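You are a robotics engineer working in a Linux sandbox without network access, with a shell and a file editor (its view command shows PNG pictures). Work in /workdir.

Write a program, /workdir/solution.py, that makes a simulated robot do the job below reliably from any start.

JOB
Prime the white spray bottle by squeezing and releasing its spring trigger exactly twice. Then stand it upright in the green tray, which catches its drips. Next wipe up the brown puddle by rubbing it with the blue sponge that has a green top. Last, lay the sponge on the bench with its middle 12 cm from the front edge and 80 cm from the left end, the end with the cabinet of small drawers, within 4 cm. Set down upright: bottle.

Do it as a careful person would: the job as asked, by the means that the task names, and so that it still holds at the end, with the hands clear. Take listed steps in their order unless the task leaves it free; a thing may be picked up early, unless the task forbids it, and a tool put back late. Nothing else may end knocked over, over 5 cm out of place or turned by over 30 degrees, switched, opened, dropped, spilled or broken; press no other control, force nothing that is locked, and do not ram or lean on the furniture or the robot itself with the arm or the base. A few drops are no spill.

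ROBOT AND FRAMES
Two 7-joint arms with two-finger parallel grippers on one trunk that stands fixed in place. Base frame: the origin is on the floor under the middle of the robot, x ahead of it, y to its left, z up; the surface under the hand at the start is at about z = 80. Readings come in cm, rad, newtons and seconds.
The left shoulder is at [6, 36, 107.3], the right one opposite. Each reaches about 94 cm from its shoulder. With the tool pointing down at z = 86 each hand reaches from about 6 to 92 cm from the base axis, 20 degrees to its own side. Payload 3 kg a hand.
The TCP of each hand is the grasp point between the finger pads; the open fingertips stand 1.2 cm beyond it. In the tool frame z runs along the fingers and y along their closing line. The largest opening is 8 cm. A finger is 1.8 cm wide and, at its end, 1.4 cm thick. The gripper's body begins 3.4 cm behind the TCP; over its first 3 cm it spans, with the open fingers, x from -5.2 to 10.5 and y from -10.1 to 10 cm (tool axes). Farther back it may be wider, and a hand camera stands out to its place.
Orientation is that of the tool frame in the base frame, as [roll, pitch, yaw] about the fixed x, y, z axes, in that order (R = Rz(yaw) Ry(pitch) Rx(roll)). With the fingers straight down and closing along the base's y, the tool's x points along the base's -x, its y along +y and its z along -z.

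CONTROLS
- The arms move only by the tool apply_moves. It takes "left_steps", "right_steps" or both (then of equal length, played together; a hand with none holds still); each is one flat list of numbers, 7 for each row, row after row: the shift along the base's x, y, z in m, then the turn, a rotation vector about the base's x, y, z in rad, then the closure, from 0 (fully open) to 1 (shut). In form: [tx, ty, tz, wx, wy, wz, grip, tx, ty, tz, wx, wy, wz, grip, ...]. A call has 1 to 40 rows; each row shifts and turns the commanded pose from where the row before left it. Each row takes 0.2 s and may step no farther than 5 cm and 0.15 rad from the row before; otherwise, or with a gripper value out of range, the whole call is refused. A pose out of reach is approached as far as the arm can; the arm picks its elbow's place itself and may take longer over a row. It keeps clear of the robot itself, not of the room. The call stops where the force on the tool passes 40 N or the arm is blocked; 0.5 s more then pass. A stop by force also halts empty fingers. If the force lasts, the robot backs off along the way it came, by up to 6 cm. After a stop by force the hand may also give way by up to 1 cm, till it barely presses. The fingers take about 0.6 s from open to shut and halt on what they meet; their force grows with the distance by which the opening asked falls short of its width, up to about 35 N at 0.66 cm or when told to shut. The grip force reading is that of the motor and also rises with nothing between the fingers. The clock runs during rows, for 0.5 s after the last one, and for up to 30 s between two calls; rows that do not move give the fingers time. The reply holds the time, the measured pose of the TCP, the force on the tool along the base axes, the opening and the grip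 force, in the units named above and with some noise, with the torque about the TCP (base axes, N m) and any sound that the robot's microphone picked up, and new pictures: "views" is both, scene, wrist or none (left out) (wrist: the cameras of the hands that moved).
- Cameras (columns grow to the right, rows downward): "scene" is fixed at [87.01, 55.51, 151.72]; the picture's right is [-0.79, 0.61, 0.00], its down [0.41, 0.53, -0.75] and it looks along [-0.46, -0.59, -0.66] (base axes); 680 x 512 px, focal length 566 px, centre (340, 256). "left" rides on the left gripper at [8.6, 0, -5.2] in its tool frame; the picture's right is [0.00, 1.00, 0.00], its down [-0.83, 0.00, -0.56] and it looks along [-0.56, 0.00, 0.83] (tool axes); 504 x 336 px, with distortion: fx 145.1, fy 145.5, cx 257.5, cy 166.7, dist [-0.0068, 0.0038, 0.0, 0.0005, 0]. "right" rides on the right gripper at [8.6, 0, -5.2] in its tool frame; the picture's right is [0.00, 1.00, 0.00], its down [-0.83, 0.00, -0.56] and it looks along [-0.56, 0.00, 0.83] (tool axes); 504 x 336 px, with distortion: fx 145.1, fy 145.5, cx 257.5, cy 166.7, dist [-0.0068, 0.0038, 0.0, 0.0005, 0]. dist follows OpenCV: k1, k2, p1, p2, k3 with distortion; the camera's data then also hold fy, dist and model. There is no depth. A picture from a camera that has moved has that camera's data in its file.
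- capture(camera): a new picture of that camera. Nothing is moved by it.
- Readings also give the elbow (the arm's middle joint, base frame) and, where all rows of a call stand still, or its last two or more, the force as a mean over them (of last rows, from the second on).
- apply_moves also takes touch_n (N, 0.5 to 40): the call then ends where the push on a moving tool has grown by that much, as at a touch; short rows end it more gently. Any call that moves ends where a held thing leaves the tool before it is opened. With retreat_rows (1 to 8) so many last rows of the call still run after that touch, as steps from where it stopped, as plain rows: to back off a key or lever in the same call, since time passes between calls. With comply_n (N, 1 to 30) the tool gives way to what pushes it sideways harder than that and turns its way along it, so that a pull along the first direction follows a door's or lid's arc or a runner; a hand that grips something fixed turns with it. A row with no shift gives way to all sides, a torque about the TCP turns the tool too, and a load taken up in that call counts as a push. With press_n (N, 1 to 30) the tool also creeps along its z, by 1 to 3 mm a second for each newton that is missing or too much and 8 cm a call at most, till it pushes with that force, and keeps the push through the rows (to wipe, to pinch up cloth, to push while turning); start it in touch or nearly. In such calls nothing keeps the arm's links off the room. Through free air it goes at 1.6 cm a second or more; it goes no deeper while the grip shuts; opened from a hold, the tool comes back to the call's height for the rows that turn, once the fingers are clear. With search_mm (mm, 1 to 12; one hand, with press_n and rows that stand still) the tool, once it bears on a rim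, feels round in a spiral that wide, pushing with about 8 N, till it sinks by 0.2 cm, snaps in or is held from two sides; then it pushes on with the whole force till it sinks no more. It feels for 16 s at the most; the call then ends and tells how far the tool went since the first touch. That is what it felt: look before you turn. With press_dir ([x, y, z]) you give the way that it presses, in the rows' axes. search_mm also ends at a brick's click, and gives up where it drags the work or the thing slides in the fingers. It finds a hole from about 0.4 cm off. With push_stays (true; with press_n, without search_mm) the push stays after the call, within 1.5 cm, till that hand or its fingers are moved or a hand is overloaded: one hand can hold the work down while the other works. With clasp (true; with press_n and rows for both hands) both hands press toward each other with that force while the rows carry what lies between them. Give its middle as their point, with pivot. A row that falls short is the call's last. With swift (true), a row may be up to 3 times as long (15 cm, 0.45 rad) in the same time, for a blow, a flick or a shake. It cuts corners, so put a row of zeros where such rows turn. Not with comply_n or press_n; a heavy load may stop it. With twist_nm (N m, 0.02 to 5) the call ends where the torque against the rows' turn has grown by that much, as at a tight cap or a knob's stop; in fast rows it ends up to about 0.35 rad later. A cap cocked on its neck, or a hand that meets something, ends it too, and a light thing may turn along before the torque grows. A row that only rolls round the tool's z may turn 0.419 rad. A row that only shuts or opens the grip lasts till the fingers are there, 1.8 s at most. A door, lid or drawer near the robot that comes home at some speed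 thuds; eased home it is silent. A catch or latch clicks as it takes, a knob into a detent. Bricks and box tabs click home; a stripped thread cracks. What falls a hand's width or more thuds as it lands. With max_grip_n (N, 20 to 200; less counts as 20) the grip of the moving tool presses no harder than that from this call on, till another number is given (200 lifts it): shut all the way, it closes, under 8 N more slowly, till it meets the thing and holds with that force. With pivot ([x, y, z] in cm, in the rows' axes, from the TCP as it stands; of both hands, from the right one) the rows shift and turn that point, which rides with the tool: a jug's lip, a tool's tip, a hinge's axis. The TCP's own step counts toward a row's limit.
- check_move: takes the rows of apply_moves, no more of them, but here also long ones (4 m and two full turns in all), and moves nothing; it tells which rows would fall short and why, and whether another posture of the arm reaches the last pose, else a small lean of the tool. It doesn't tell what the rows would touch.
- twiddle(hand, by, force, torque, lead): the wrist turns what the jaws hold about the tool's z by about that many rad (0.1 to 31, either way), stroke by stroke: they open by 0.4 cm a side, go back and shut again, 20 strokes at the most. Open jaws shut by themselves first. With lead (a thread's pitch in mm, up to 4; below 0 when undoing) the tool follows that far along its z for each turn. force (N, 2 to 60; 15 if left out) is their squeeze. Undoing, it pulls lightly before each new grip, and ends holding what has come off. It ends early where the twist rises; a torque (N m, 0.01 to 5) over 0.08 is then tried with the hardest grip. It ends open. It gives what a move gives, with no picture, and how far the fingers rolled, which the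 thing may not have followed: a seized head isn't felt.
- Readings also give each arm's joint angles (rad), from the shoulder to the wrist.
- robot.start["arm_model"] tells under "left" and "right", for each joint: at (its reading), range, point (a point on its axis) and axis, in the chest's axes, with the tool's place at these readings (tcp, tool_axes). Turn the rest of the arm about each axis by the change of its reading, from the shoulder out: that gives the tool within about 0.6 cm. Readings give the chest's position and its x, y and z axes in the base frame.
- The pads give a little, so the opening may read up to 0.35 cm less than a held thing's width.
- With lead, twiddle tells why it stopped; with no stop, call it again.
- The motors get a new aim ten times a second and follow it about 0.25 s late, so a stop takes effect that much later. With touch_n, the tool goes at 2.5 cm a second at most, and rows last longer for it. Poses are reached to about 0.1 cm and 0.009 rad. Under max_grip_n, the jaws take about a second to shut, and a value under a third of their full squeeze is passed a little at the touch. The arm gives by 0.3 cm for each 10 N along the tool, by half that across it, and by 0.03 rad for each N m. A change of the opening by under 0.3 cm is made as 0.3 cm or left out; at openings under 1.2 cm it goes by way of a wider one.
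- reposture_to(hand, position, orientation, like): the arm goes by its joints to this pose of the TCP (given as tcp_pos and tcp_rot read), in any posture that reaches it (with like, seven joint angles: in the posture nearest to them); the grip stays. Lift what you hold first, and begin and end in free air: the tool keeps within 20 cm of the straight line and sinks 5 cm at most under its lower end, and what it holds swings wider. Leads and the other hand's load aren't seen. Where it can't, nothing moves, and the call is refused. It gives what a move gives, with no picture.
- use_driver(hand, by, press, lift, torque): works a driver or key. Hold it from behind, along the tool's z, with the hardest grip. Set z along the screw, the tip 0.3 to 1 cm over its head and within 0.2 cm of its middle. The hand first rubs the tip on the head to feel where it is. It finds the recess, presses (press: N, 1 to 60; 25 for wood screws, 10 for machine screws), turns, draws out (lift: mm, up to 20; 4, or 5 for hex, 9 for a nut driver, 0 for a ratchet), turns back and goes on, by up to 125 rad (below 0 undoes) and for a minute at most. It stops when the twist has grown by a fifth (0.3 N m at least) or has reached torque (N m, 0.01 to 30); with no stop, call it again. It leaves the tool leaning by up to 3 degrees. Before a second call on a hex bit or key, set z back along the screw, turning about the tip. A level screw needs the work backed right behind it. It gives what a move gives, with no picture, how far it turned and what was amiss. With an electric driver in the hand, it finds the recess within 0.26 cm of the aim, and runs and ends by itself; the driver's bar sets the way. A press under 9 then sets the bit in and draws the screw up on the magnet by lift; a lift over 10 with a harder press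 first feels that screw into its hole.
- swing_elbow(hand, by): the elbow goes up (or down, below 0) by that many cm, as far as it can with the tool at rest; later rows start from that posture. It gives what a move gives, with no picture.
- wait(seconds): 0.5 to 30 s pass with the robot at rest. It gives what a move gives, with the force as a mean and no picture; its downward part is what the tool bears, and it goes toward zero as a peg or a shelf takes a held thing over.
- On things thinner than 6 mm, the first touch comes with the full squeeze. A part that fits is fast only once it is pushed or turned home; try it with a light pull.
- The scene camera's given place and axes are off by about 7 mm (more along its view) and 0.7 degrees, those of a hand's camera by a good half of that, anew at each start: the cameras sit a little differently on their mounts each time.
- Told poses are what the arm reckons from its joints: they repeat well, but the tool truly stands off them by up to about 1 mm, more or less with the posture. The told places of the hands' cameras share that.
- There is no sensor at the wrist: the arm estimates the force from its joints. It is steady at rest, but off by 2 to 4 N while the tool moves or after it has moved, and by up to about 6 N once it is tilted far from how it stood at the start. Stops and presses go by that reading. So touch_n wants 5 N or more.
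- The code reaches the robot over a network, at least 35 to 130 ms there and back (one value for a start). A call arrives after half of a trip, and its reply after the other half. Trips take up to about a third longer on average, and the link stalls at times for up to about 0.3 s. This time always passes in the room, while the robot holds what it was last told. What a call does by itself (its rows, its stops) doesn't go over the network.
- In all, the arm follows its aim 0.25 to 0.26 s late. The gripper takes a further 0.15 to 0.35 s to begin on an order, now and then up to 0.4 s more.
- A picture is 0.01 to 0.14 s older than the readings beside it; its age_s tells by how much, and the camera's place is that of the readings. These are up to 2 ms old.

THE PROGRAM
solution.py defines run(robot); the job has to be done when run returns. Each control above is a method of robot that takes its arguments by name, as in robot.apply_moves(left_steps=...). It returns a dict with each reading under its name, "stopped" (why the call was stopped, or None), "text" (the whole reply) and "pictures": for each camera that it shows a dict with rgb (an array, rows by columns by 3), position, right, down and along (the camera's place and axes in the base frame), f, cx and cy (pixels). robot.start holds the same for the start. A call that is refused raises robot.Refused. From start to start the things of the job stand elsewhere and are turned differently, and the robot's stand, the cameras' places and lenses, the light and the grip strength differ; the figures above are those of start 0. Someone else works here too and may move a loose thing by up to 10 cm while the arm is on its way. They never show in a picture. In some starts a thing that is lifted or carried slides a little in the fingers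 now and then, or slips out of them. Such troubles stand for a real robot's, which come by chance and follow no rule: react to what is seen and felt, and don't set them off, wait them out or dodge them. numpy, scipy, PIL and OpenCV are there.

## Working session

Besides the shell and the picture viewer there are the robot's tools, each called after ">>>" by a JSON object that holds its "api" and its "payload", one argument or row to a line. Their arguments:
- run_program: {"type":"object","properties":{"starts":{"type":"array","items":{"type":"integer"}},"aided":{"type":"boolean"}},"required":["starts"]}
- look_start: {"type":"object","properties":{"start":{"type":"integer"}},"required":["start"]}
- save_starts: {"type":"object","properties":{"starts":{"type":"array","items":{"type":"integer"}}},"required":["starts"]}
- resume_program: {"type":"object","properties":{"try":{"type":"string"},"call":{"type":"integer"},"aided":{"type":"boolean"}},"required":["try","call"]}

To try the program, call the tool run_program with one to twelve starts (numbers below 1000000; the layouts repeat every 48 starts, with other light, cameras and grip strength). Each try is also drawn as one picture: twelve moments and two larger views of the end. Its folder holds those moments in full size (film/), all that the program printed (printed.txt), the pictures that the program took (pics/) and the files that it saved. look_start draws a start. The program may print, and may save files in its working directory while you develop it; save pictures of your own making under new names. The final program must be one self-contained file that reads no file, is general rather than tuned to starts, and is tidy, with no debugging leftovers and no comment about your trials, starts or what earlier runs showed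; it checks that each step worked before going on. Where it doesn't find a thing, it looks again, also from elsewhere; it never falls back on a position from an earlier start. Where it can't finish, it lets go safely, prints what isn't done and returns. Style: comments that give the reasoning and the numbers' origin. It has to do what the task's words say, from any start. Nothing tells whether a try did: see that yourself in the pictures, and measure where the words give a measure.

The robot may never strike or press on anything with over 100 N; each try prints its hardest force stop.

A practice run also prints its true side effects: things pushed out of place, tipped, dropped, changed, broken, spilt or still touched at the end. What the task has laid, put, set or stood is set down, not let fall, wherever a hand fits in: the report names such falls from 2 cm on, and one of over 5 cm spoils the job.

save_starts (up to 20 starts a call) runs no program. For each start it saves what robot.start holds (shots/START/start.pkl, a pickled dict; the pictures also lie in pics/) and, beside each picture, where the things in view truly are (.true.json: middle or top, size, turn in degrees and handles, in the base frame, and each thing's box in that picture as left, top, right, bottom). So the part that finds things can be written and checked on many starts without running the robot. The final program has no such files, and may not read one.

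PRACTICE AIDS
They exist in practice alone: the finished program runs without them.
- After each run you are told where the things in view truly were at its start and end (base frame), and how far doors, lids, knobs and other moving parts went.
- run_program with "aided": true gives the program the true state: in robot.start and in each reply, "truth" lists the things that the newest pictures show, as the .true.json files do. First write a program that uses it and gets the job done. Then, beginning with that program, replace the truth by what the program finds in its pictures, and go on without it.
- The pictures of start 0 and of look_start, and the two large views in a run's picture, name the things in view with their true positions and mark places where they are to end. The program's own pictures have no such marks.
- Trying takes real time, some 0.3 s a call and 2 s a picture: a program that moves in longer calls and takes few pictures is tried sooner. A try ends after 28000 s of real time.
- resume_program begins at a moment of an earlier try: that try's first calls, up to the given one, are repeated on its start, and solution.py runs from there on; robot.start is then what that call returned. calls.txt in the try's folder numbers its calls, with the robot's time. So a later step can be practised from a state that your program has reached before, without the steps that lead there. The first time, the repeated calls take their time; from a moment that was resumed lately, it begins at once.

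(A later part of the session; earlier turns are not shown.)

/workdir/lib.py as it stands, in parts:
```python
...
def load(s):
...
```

>>> {"api": "run_program", "payload": {
  "starts": [200,205,210,215,220,225,230,235,240,245,250,255]
}}

```text
start 200: the program ran to its end; ended at 214 s after 148 calls; force stops 0; side effects: none; picture: runs/023_start200/film.png
truly, at the start (base frame, cm): bench cleaner bottle trigger middle [56.4, -6.0, 98.0], turned to -0.0 degrees (shut 0.0, open 20.0); bench cleaner bottle middle [59.5, -5.8, 91.2], turned 4.0 degrees; passed parts tray top [66.0, -43.6, 80.3], turned -101.0 degrees; sponge middle [67.0, 20.0, 81.6]; workbench front strip top [62.5, 20.0, 80.0], turned -90.0 degrees; power bank middle [81.1, 23.7, 80.7], turned -85.0 degrees; cable tie middle [81.6, 11.5, 80.2], turned 91.0 degrees; big speed controller middle [88.5, 27.9, 80.5], turned -63.0 degrees; number two micro servo middle [88.5, 19.8, 80.6], turned -39.0 degrees; servo lead middle [86.7, 13.7, 80.3]; small nylon gear middle [83.0, 42.0, 80.4], turned -90.0 degrees; passed parts tray middle [66.0, -43.6, 81.1], turned -101.0 degrees; battery lead middle [92.4, 27.7, 80.2]; signal lead middle [92.7, 26.7, 80.3]; switch lead middle [93.4, 25.1, 80.4]; splitter board middle [81.5, -2.5, 80.4], turned -102.0 degrees
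truly, at the end (base frame, cm): bench cleaner bottle trigger middle [65.4, -47.0, 98.4], turned to -0.0 degrees (shut 0.0, open 20.0); bench cleaner bottle middle [65.9, -44.0, 91.6], turned 80.0 degrees; passed parts tray top [66.0, -43.6, 80.3], turned -101.0 degrees; sponge middle [62.1, 29.1, 81.6]; workbench front strip top [62.5, 20.0, 80.0], turned -90.0 degrees; power bank middle [81.1, 23.7, 80.7], turned -85.0 degrees
truly, parts that move: bench cleaner bottle trigger turns from 0 (shut) to 20 (open) degrees: -0 at the start, -0 to 20 on the way, -0 at the end; number two servo shaft turns from -90 (shut) to 90 (open) degrees: 20 at the start, 20 to 20 on the way, 20 at the end
While standing the bottle in the tray: the bottle has slid in the fingers and needs a new grip
Done.

start 205: the program ran to its end; ended at 195 s after 124 calls; force stops 0; side effects: none; picture: runs/023_start205/film.png
truly, at the start (base frame, cm): bench cleaner bottle trigger middle [79.6, 8.5, 98.0], turned to -0.0 degrees (shut 0.0, open 20.0); bench cleaner bottle middle [78.9, 5.5, 91.2], turned -104.0 degrees; passed parts tray top [67.3, -19.1, 80.3], turned 30.0 degrees; sponge middle [72.0, 20.0, 81.6]; workbench front strip top [67.5, 20.0, 80.0], turned -90.0 degrees; passed parts tray middle [67.3, -19.1, 81.1], turned 30.0 degrees; splitter board middle [86.5, -2.5, 80.4], turned -102.0 degrees; soldering iron middle [97.3, -33.0, 84.0], turned -90.0 degrees; splitter board middle [94.0, -10.0, 80.4], turned -82.0 degrees
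truly, at the end (base frame, cm): bench cleaner bottle trigger middle [69.4, -17.8, 98.4], turned to -0.0 degrees (shut 0.0, open 20.0); bench cleaner bottle middle [66.8, -19.3, 91.6], turned -150.0 degrees; passed parts tray top [67.3, -19.1, 80.3], turned 30.0 degrees; sponge middle [67.0, 28.9, 81.6]; workbench front strip top [67.5, 20.0, 80.0], turned -90.0 degrees
truly, parts that move: bench cleaner bottle trigger turns from 0 (shut) to 20 (open) degrees: -0 at the start, -0 to 20 on the way, -0 at the end; number two servo shaft turns from -90 (shut) to 90 (open) degrees: 20 at the start, 20 to 20 on the way, 20 at the end
Done.

start 210: the program ran to its end; ended at 193 s after 125 calls; force stops 0; side effects: none; picture: runs/023_start210/film.png
truly, at the start (base frame, cm): bench cleaner bottle trigger middle [65.1, -1.5, 98.0], turned to -0.0 degrees (shut 0.0, open 20.0); bench cleaner bottle middle [67.9, -2.8, 91.2], turned -24.0 degrees; passed parts tray top [72.6, -42.0, 80.3], turned -162.0 degrees; sponge middle [77.0, 20.0, 81.6]; workbench front strip top [72.5, 20.0, 80.0], turned -90.0 degrees; passed parts tray middle [72.6, -42.0, 81.1], turned -162.0 degrees
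truly, at the end (base frame, cm): bench cleaner bottle trigger middle [69.4, -43.0, 98.4], turned to -0.0 degrees (shut 0.0, open 20.0); bench cleaner bottle middle [72.4, -42.1, 91.6], turned 18.0 degrees; passed parts tray top [72.6, -42.0, 80.3], turned -162.0 degrees; sponge middle [72.1, 29.9, 81.6]; workbench front strip top [72.5, 20.0, 80.0], turned -90.0 degrees
truly, parts that move: bench cleaner bottle trigger turns from 0 (shut) to 20 (open) degrees: -0 at the start, -0 to 20 on the way, -0 at the end; number two servo shaft turns from -90 (shut) to 90 (open) degrees: 20 at the start, 20 to 20 on the way, 20 at the end
Done.

start 215: the program ran to its end; ended at 240 s after 163 calls; force stops 0; side effects: none; picture: runs/023_start215/film.png
truly, at the start (base frame, cm): bench cleaner bottle trigger middle [72.0, -18.1, 98.0], turned to -0.0 degrees (shut 0.0, open 20.0); bench cleaner bottle middle [70.0, -15.9, 91.2], turned 131.0 degrees; passed parts tray top [67.8, -38.7, 80.3], turned 13.0 degrees; sponge middle [72.0, 15.0, 81.6]; workbench front strip top [67.5, 15.0, 80.0], turned -90.0 degrees; passed parts tray middle [67.8, -38.7, 81.1], turned 13.0 degrees; soldering iron middle [97.3, -38.0, 84.0], turned -90.0 degrees
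truly, at the end (base frame, cm): bench cleaner bottle trigger middle [64.3, -39.3, 98.4], turned to -0.0 degrees (shut 0.0, open 20.0); bench cleaner bottle middle [67.3, -38.6, 91.6], turned 13.0 degrees; passed parts tray top [67.8, -38.7, 80.3], turned 13.0 degrees; sponge middle [67.3, 26.1, 81.6]; workbench front strip top [67.5, 15.0, 80.0], turned -90.0 degrees
truly, parts that move: bench cleaner bottle trigger turns from 0 (shut) to 20 (open) degrees: -0 at the start, -0 to 20 on the way, -0 at the end; number two servo shaft turns from -90 (shut) to 90 (open) degrees: 20 at the start, 20 to 20 on the way, 20 at the end
While standing the bottle in the tray: the bottle has slid in the fingers and needs a new grip
While standing the bottle in the tray: the bottle has slid in the fingers and needs a new grip
Done.

start 220: the program ran to its end; ended at 197 s after 124 calls; force stops 0; side effects: none; picture: runs/023_start220/film.png
truly, at the start (base frame, cm): bench cleaner bottle trigger middle [85.3, -24.3, 98.0], turned to -0.0 degrees (shut 0.0, open 20.0); bench cleaner bottle middle [84.2, -27.1, 91.2], turned -111.0 degrees; passed parts tray top [69.0, -30.4, 80.3], turned -164.0 degrees; sponge middle [78.3, 14.1, 81.6]; workbench front strip top [72.5, 15.0, 80.0], turned -90.0 degrees; power bank middle [91.1, 18.7, 80.7], turned -85.0 degrees
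truly, at the end (base frame, cm): bench cleaner bottle trigger middle [72.0, -29.4, 98.4], turned to -0.0 degrees (shut 0.0, open 20.0); bench cleaner bottle middle [69.0, -30.2, 91.6], turned -164.0 degrees; passed parts tray top [69.0, -30.4, 80.3], turned -164.0 degrees; sponge middle [72.2, 24.8, 81.6]; workbench front strip top [72.5, 15.0, 80.0], turned -90.0 degrees
truly, parts that move: bench cleaner bottle trigger turns from 0 (shut) to 20 (open) degrees: -0 at the start, -0 to 20 on the way, -0 at the end; soldering station switch turns from 0 (shut) to 24 (open) degrees: -0 at the start, -0 to -0 on the way, -0 at the end
Done.

start 225: the program ran to its end; ended at 179 s after 126 calls; force stops 0; side effects: none; picture: runs/023_start225/film.png
truly, at the start (base frame, cm): bench cleaner bottle trigger middle [54.0, 0.7, 98.0], turned to -0.0 degrees (shut 0.0, open 20.0); bench cleaner bottle middle [56.7, -0.7, 91.2], turned -27.0 degrees; passed parts tray top [56.8, -23.9, 80.3], turned 6.0 degrees; sponge middle [65.9, 24.4, 81.6]; workbench front strip top [62.5, 25.0, 80.0], turned -90.0 degrees; passed parts tray middle [56.8, -23.9, 81.1], turned 6.0 degrees; power bank middle [81.1, 28.7, 80.7], turned -85.0 degrees; wire offcut middle [80.0, -16.1, 80.1], turned -80.0 degrees; wire offcut middle [83.5, -18.1, 80.1], turned -30.0 degrees; cable tie middle [81.6, 16.5, 80.2], turned 91.0 degrees; soldering iron middle [92.3, -28.0, 84.0], turned -90.0 degrees; small nylon gear middle [83.0, 47.0, 80.4], turned -90.0 degrees; big speed controller middle [88.5, 32.9, 80.5], turned -63.0 degrees; number two micro servo middle [88.5, 24.8, 80.6], turned -39.0 degrees; servo lead middle [86.7, 18.7, 80.3]; brass standoff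 middle [79.7, 53.3, 80.2], turned -50.0 degrees
truly, at the end (base frame, cm): bench cleaner bottle trigger middle [53.3, -24.2, 98.4], turned to -0.0 degrees (shut 0.0, open 20.0); bench cleaner bottle middle [56.3, -23.9, 91.6], turned 6.0 degrees; passed parts tray top [56.8, -23.9, 80.3], turned 6.0 degrees; sponge middle [62.4, 34.7, 81.6]; workbench front strip top [62.5, 25.0, 80.0], turned -90.0 degrees
truly, parts that move: bench cleaner bottle trigger turns from 0 (shut) to 20 (open) degrees: -0 at the start, -0 to 20 on the way, -0 at the end
Done.

start 230: the program ran to its end; ended at 194 s after 121 calls; force stops 0; side effects: none; picture: runs/023_start230/film.png
truly, at the start (base frame, cm): bench cleaner bottle trigger middle [70.6, -23.7, 98.0], turned to -0.0 degrees (shut 0.0, open 20.0); bench cleaner bottle middle [73.3, -25.0, 91.2], turned -26.0 degrees; passed parts tray top [69.2, -46.3, 80.3], turned 51.0 degrees; sponge middle [77.0, 20.0, 81.6]; workbench front strip top [72.5, 20.0, 80.0], turned -90.0 degrees; passed parts tray middle [69.2, -46.3, 81.1], turned 51.0 degrees; cable tie middle [91.6, 11.5, 80.2], turned 91.0 degrees; power bank middle [91.1, 23.7, 80.7], turned -84.0 degrees; splitter board middle [91.5, -2.5, 80.4], turned -102.0 degrees; servo lead middle [96.7, 13.7, 80.3]
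truly, at the end (base frame, cm): bench cleaner bottle trigger middle [66.7, -48.8, 98.4], turned to -0.0 degrees (shut 0.0, open 20.0); bench cleaner bottle middle [68.7, -46.4, 91.6], turned 49.0 degrees; passed parts tray top [69.2, -46.3, 80.3], turned 50.0 degrees; sponge middle [72.1, 29.1, 81.6]; workbench front strip top [72.5, 20.0, 80.0], turned -90.0 degrees
truly, parts that move: bench cleaner bottle trigger turns from 0 (shut) to 20 (open) degrees: -0 at the start, -0 to 20 on the way, -0 at the end; number two servo shaft turns from -90 (shut) to 90 (open) degrees: 20 at the start, 20 to 20 on the way, 20 at the end
Done.

start 235: the program ran to its end; ended at 195 s after 126 calls; force stops 0; side effects: none; picture: runs/023_start235/film.png
truly, at the start (base frame, cm): bench cleaner bottle trigger middle [64.2, -9.9, 98.0], turned to -0.0 degrees (shut 0.0, open 20.0); bench cleaner bottle middle [67.2, -9.1, 91.2], turned 15.0 degrees; passed parts tray top [71.7, -46.3, 80.3], turned -24.0 degrees; sponge middle [77.0, 20.0, 81.6]; workbench front strip top [72.5, 20.0, 80.0], turned -90.0 degrees; passed parts tray middle [71.7, -46.3, 81.1], turned -24.0 degrees; power bank middle [91.1, 23.7, 80.7], turned -85.0 degrees
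truly, at the end (base frame, cm): bench cleaner bottle trigger middle [68.5, -44.7, 98.4], turned to -0.0 degrees (shut 0.0, open 20.0); bench cleaner bottle middle [71.3, -45.9, 91.6], turned -24.0 degrees; passed parts tray top [71.7, -46.3, 80.3], turned -24.0 degrees; sponge middle [71.8, 30.1, 81.6]; workbench front strip top [72.5, 20.0, 80.0], turned -90.0 degrees
truly, parts that move: bench cleaner bottle trigger turns from 0 (shut) to 20 (open) degrees: -0 at the start, -0 to 20 on the way, -0 at the end; number two servo shaft turns from -90 (shut) to 90 (open) degrees: 20 at the start, 20 to 20 on the way, 20 at the end
Done.

start 240: the program ran to its end; ended at 197 s after 123 calls; force stops 0; side effects: none; picture: runs/023_start240/film.png
truly, at the start (base frame, cm): bench cleaner bottle trigger middle [58.4, -15.8, 98.0], turned to -0.0 degrees (shut 0.0, open 20.0); bench cleaner bottle middle [55.3, -16.3, 91.2], turned -171.0 degrees; passed parts tray top [58.5, -33.8, 80.3], turned 155.0 degrees; sponge middle [68.5, 19.7, 81.6]; workbench front strip top [62.5, 20.0, 80.0], turned -90.0 degrees; passed parts tray middle [58.5, -33.8, 81.1], turned 155.0 degrees; power bank middle [81.1, 23.7, 80.7], turned -85.0 degrees; wire offcut middle [80.0, -21.1, 80.1], turned -80.0 degrees; wire offcut middle [83.5, -23.1, 80.1], turned -30.0 degrees; cable tie middle [81.6, 11.5, 80.2], turned 91.0 degrees; soldering iron middle [92.3, -33.0, 84.0], turned -90.0 degrees; motor wire middle [87.1, 23.9, 80.3]; small nylon gear middle [83.0, 42.0, 80.4], turned -90.0 degrees; motor wire middle [87.8, 24.1, 80.4]; big speed controller middle [88.5, 27.9, 80.5], turned -63.0 degrees; brass standoff middle [79.7, 48.3, 80.2],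 turned -50.0 degrees
truly, at the end (base frame, cm): bench cleaner bottle trigger middle [61.5, -35.0, 98.4], turned to -0.0 degrees (shut 0.0, open 20.0); bench cleaner bottle middle [58.8, -33.7, 91.6], turned 155.0 degrees; passed parts tray top [58.5, -33.8, 80.3], turned 155.0 degrees; sponge middle [62.1, 29.5, 81.6]; workbench front strip top [62.5, 20.0, 80.0], turned -90.0 degrees; power bank middle [81.1, 23.7, 80.7], turned -85.0 degrees
truly, parts that move: bench cleaner bottle trigger turns from 0 (shut) to 20 (open) degrees: -0 at the start, -0 to 20 on the way, -0 at the end
Done.

start 245: the program ran to its end; ended at 185 s after 123 calls; force stops 0; side effects: none; picture: runs/023_start245/film.png
truly, at the start (base frame, cm): bench cleaner bottle trigger middle [64.1, -31.1, 98.0], turned to -0.0 degrees (shut 0.0, open 20.0); bench cleaner bottle middle [67.2, -30.6, 91.2], turned 8.0 degrees; passed parts tray top [57.3, -48.0, 80.3], turned 94.0 degrees; sponge middle [67.0, 20.0, 81.6]; workbench front strip top [62.5, 20.0, 80.0], turned -90.0 degrees; passed parts tray middle [57.3, -48.0, 81.1], turned 94.0 degrees; cable tie middle [81.6, 11.5, 80.2], turned 91.0 degrees; power bank middle [81.1, 23.7, 80.7], turned -85.0 degrees; servo lead middle [86.7, 13.7, 80.3]
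truly, at the end (base frame, cm): bench cleaner bottle trigger middle [57.5, -51.3, 98.4], turned to -0.0 degrees (shut 0.0, open 20.0); bench cleaner bottle middle [57.3, -48.2, 91.6], turned 94.0 degrees; passed parts tray top [57.3, -48.0, 80.3], turned 94.0 degrees; sponge middle [62.2, 29.1, 81.6]; workbench front strip top [62.5, 20.0, 80.0], turned -90.0 degrees; passed parts tray middle [57.3, -48.0, 81.1], turned 94.0 degrees; power bank middle [81.1, 23.7, 80.7], turned -85.0 degrees
truly, parts that move: bench cleaner bottle trigger turns from 0 (shut) to 20 (open) degrees: -0 at the start, -0 to 20 on the way, -0 at the end; soldering station switch turns from 0 (shut) to 24 (open) degrees: -0 at the start, -0 to -0 on the way, -0 at the end; number two servo shaft turns from -90 (shut) to 90 (open) degrees: 20 at the start, 20 to 20 on the way, 20 at the end
Done.

start 250: the program ran to its end; ended at 181 s after 119 calls; force stops 0; side effects: none; picture: runs/023_start250/film.png
truly, at the start (base frame, cm): bench cleaner bottle trigger middle [70.3, -1.7, 98.0], turned to -0.0 degrees (shut 0.0, open 20.0); bench cleaner bottle middle [71.2, 1.3, 91.2], turned 73.0 degrees; passed parts tray top [61.8, -15.1, 80.3], turned -158.0 degrees; sponge middle [72.0, 25.0, 81.6]; workbench front strip top [67.5, 25.0, 80.0], turned -90.0 degrees; passed parts tray middle [61.8, -15.1, 81.1], turned -158.0 degrees; splitter board middle [86.5, 2.5, 80.4], turned -102.0 degrees; soldering iron middle [97.3, -28.0, 84.0], turned -90.0 degrees; splitter board middle [94.0, -5.0, 80.4], turned -82.0 degrees
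truly, at the end (base frame, cm): bench cleaner bottle trigger middle [58.7, -16.4, 98.4], turned to -0.0 degrees (shut 0.0, open 20.0); bench cleaner bottle middle [61.5, -15.3, 91.6], turned 22.0 degrees; passed parts tray top [61.8, -15.1, 80.3], turned -158.0 degrees; sponge middle [66.9, 34.8, 81.6]; workbench front strip top [67.5, 25.0, 80.0], turned -90.0 degrees
truly, parts that move: bench cleaner bottle trigger turns from 0 (shut) to 20 (open) degrees: -0 at the start, -0 to 20 on the way, -0 at the end; number two servo shaft turns from -90 (shut) to 90 (open) degrees: 20 at the start, 20 to 20 on the way, 20 at the end
Done.

start 255: the program ran to its end; ended at 187 s after 123 calls; force stops 0; side effects: none; picture: runs/023_start255/film.png
truly, at the start (base frame, cm): bench cleaner bottle trigger middle [68.4, -27.1, 98.0], turned to -0.0 degrees (shut 0.0, open 20.0); bench cleaner bottle middle [66.0, -25.2, 91.2], turned 140.0 degrees; passed parts tray top [65.7, -49.2, 80.3], turned -112.0 degrees; sponge middle [72.0, 15.0, 81.6]; workbench front strip top [67.5, 15.0, 80.0], turned -90.0 degrees; power bank middle [86.1, 18.7, 80.7], turned -85.0 degrees; cable tie middle [86.6, 6.5, 80.2], turned 91.0 degrees
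truly, at the end (base frame, cm): bench cleaner bottle trigger middle [64.6, -52.3, 98.4], turned to -0.0 degrees (shut 0.0, open 20.0); bench cleaner bottle middle [65.7, -49.4, 91.6], turned 68.0 degrees; passed parts tray top [65.7, -49.2, 80.3], turned -112.0 degrees; sponge middle [66.9, 25.8, 81.6]; workbench front strip top [67.5, 15.0, 80.0], turned -90.0 degrees
truly, parts that move: bench cleaner bottle trigger turns from 0 (shut) to 20 (open) degrees: -0 at the start, -0 to 20 on the way, -0 at the end; number two servo shaft turns from -90 (shut) to 90 (open) degrees: 20 at the start, 20 to 20 on the way, 20 at the end
Done.
```

```bash
cd /workdir && ls runs/023_start200/film runs/023_start200/pics | head -50; sed -n 1,45p runs/023_start200/calls.txt | cut -c1-170
```

```text
runs/023_start200/film:
00_0s.png
01_17s.png
02_29s.png
03_45s.png
04_67s.png
05_80s.png
06_98s.png
07_113s.png
08_136s.png
09_164s.png
10_184s.png
11_214s.png

runs/023_start200/pics:
000_left.json
000_left.png
000_right.json
000_right.png
000_scene.json
000_scene.png
005_right.json
005_right.png
007_left.json
007_left.png
008_scene.json
008_scene.png
013_right.json
013_right.png
015_right.json
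015_right.png
017_right.json
017_right.png
027_right.json
027_right.png
029_right.json
029_right.png
036_right.json
036_right.png
038_right.json
038_right.png
041_right.json
041_right.png
047_right.json
047_right.png
052_right.json
052_right.png
054_right.json
054_right.png
060_right.json
1 2.0 s apply_moves
2 3.5 s apply_moves
3 6.2 s reposture_to
4 6.2 s capture
5 9.2 s reposture_to
6 9.2 s capture
7 9.6 s capture
8 14.1 s reposture_to
9 14.1 s check_move
10 16.6 s apply_moves
11 16.7 s capture
12 18.6 s apply_moves
13 18.6 s capture
14 19.9 s apply_moves
15 19.9 s capture
16 20.9 s apply_moves
17 23.4 s apply_moves
18 24.9 s apply_moves
19 26.0 s wait
20 27.5 s apply_moves
21 28.6 s wait
22 29.7 s apply_moves
23 29.8 s capture
24 31.0 s apply_moves
25 31.0 s capture
26 33.1 s apply_moves
27 34.2 s wait
28 35.7 s apply_moves
29 36.8 s wait
30 37.9 s apply_moves
31 37.9 s capture
32 39.1 s apply_moves
33 39.2 s capture
34 41.2 s apply_moves
35 41.3 s capture
36 43.2 s apply_moves
37 44.8 s apply_moves
38 46.5 s apply_moves
39 49.1 s reposture_to
40 49.2 s capture
41 51.0 s reposture_to
42 51.1 s check_move
43 52.6 s apply_moves
44 52.7 s capture
45 54.1 s apply_moves
```

```bash
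cd /workdir && cat > ends.py <<'EOF'
import sys,glob,cv2,numpy as np,re
ims=[]
for d in sorted(glob.glob('runs/'+sys.argv[1]+'_*')):
    f=sorted(glob.glob(d+'/film/*.png'))
    a=cv2.imread(f[-1]);a=cv2.resize(a,(int(a.shape[1]*400/a.shape[0]*.9),360),interpolation=cv2.INTER_AREA)
    calls=open(d+'/calls.txt').read().splitlines()
    # waits before the first re-posture that follows a wait = shut/open orders at the trigger
    n=0
    for l in calls:
        if 'wait' in l:n+=1
        elif 'reposture' in l and n>=4:break
    cv2.putText(a,f"{d.split('start')[-1]} jaws {n}",(4,18),0,.6,(0,255,255),2);ims.append(a)
while len(ims)%4: ims.append(ims[0]*0)
cv2.imwrite('v/ends.png',np.vstack([np.hstack(ims[i:i+4]) for i in range(0,len(ims),4)]))
EOF
python3 ends.py 023
```

```text
(no output)
```

View /workdir/v/ends.png

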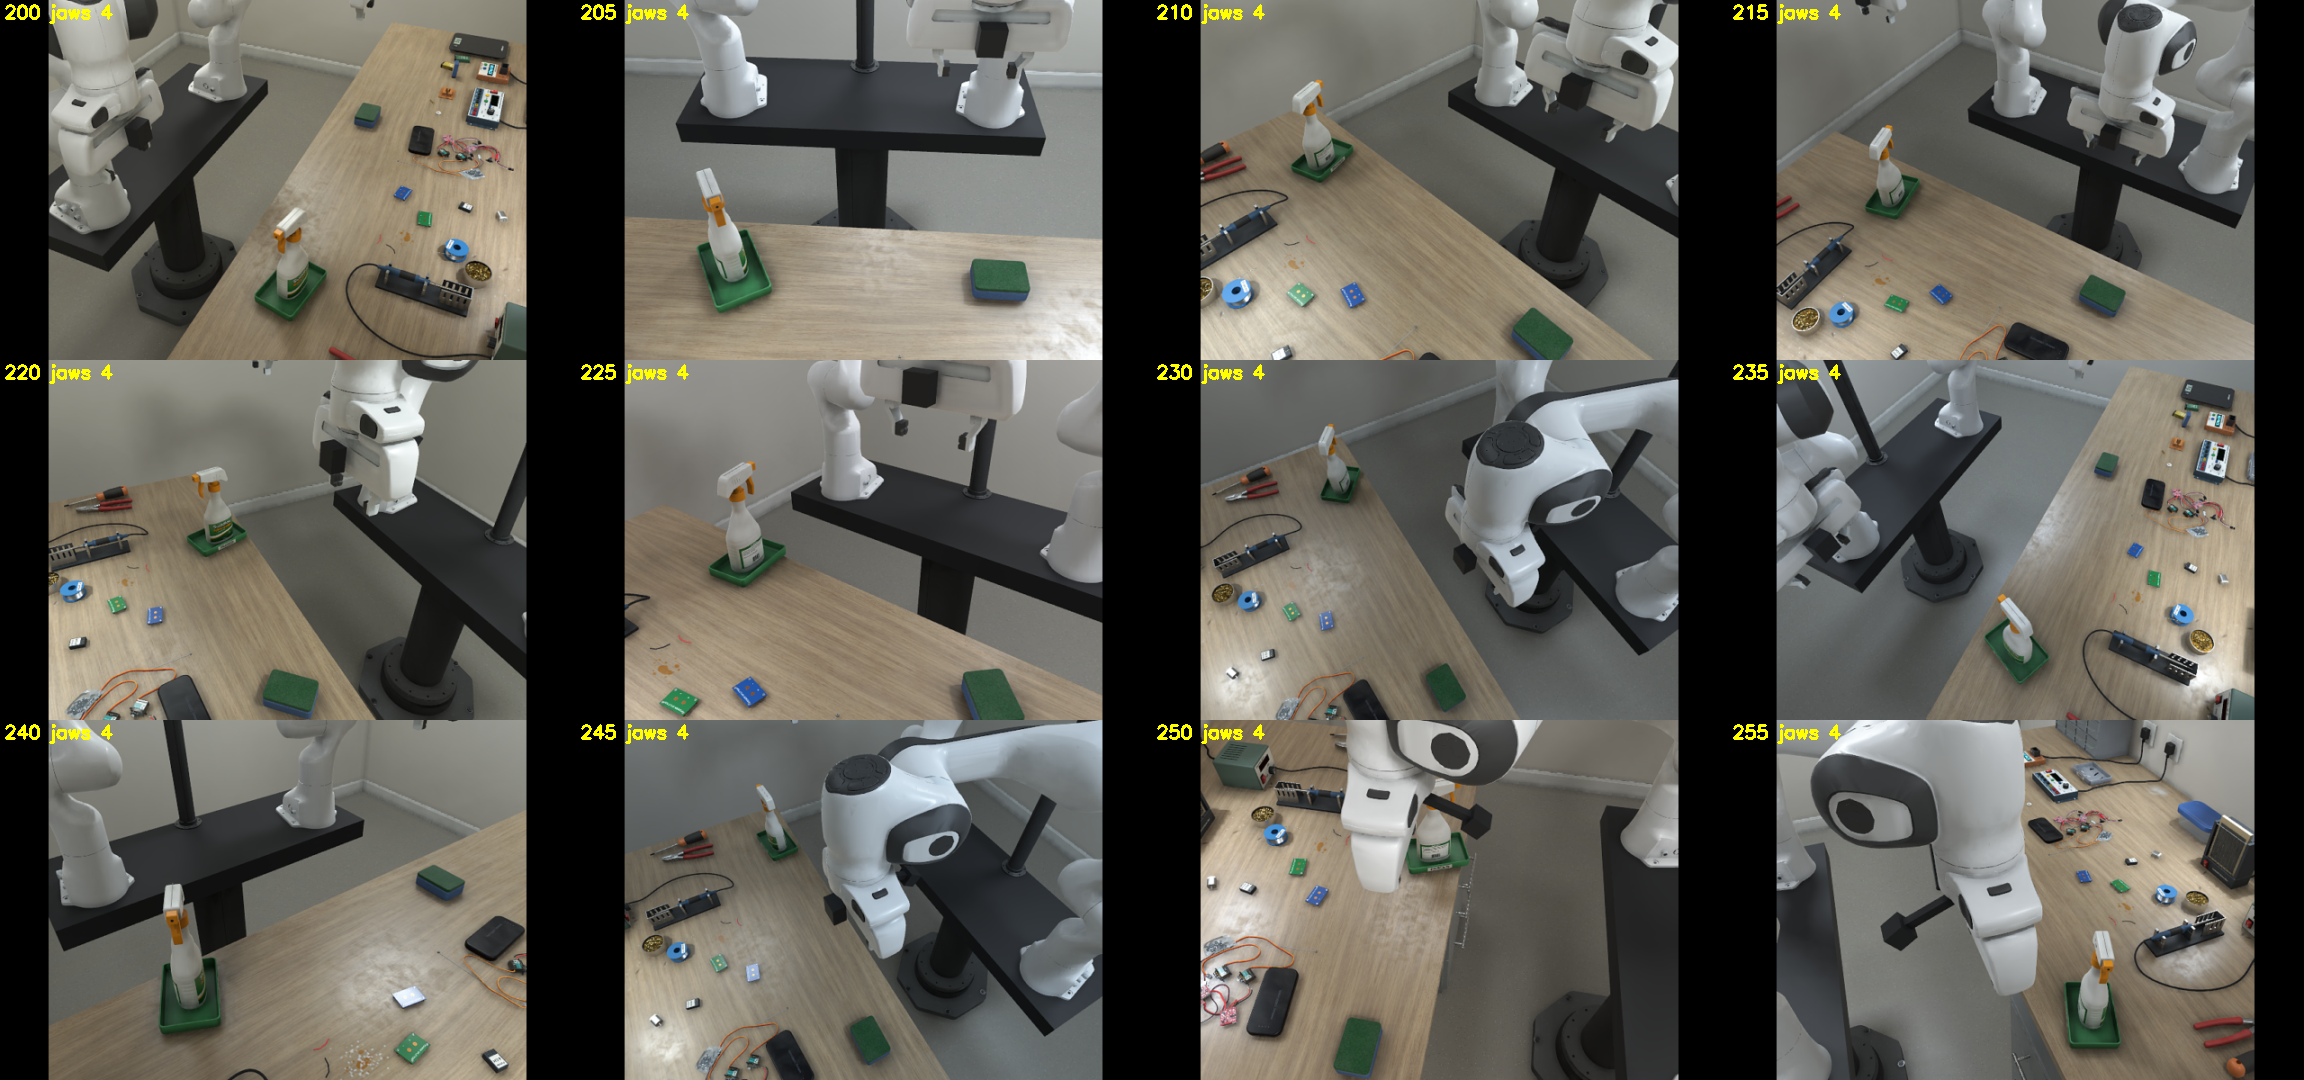

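```bash
cd /workdir && cat > ends2.py <<'EOF'
# for each run: the left hand's close look at the puddle's place before and after the wipe
import sys,glob,cv2,numpy as np,json
ims=[]
for d in sorted(glob.glob('runs/'+sys.argv[1]+'_*')):
    close=[]
    for j in sorted(glob.glob(d+'/pics/*_left.json')):
        m=json.load(open(j));m=m.get('camera',m)
        p=m.get('position') or m.get('pos')
        if p and abs(p[2]-112.2)<.9 and not j.endswith('000_left.json'): close.append(j[:-5]+'.png')
    calls=open(d+'/calls.txt').read().splitlines();n=0
    for l in calls:
        if 'wait' in l:n+=1
        elif 'reposture' in l and n>=4:break
    pair=[cv2.imread(f)[20:200,150:370] for f in (close[-3],close[-1])]
    a=np.hstack(pair).copy();cv2.putText(a,f"{d.split('start')[-1]} jaws {n} looks {len(close)}",(4,16),0,.55,(0,255,255),2);ims.append(a)
while len(ims)%3: ims.append(ims[0]*0)
cv2.imwrite('v/ends.png',np.vstack([np.hstack(ims[i:i+3]) for i in range(0,len(ims),3)]))
EOF
cat runs/023_start255/pics/007_left.json | head -c 400; echo; python3 ends2.py 023
```

```text
cat: runs/023_start255/pics/007_left.json: No such file or directory
```

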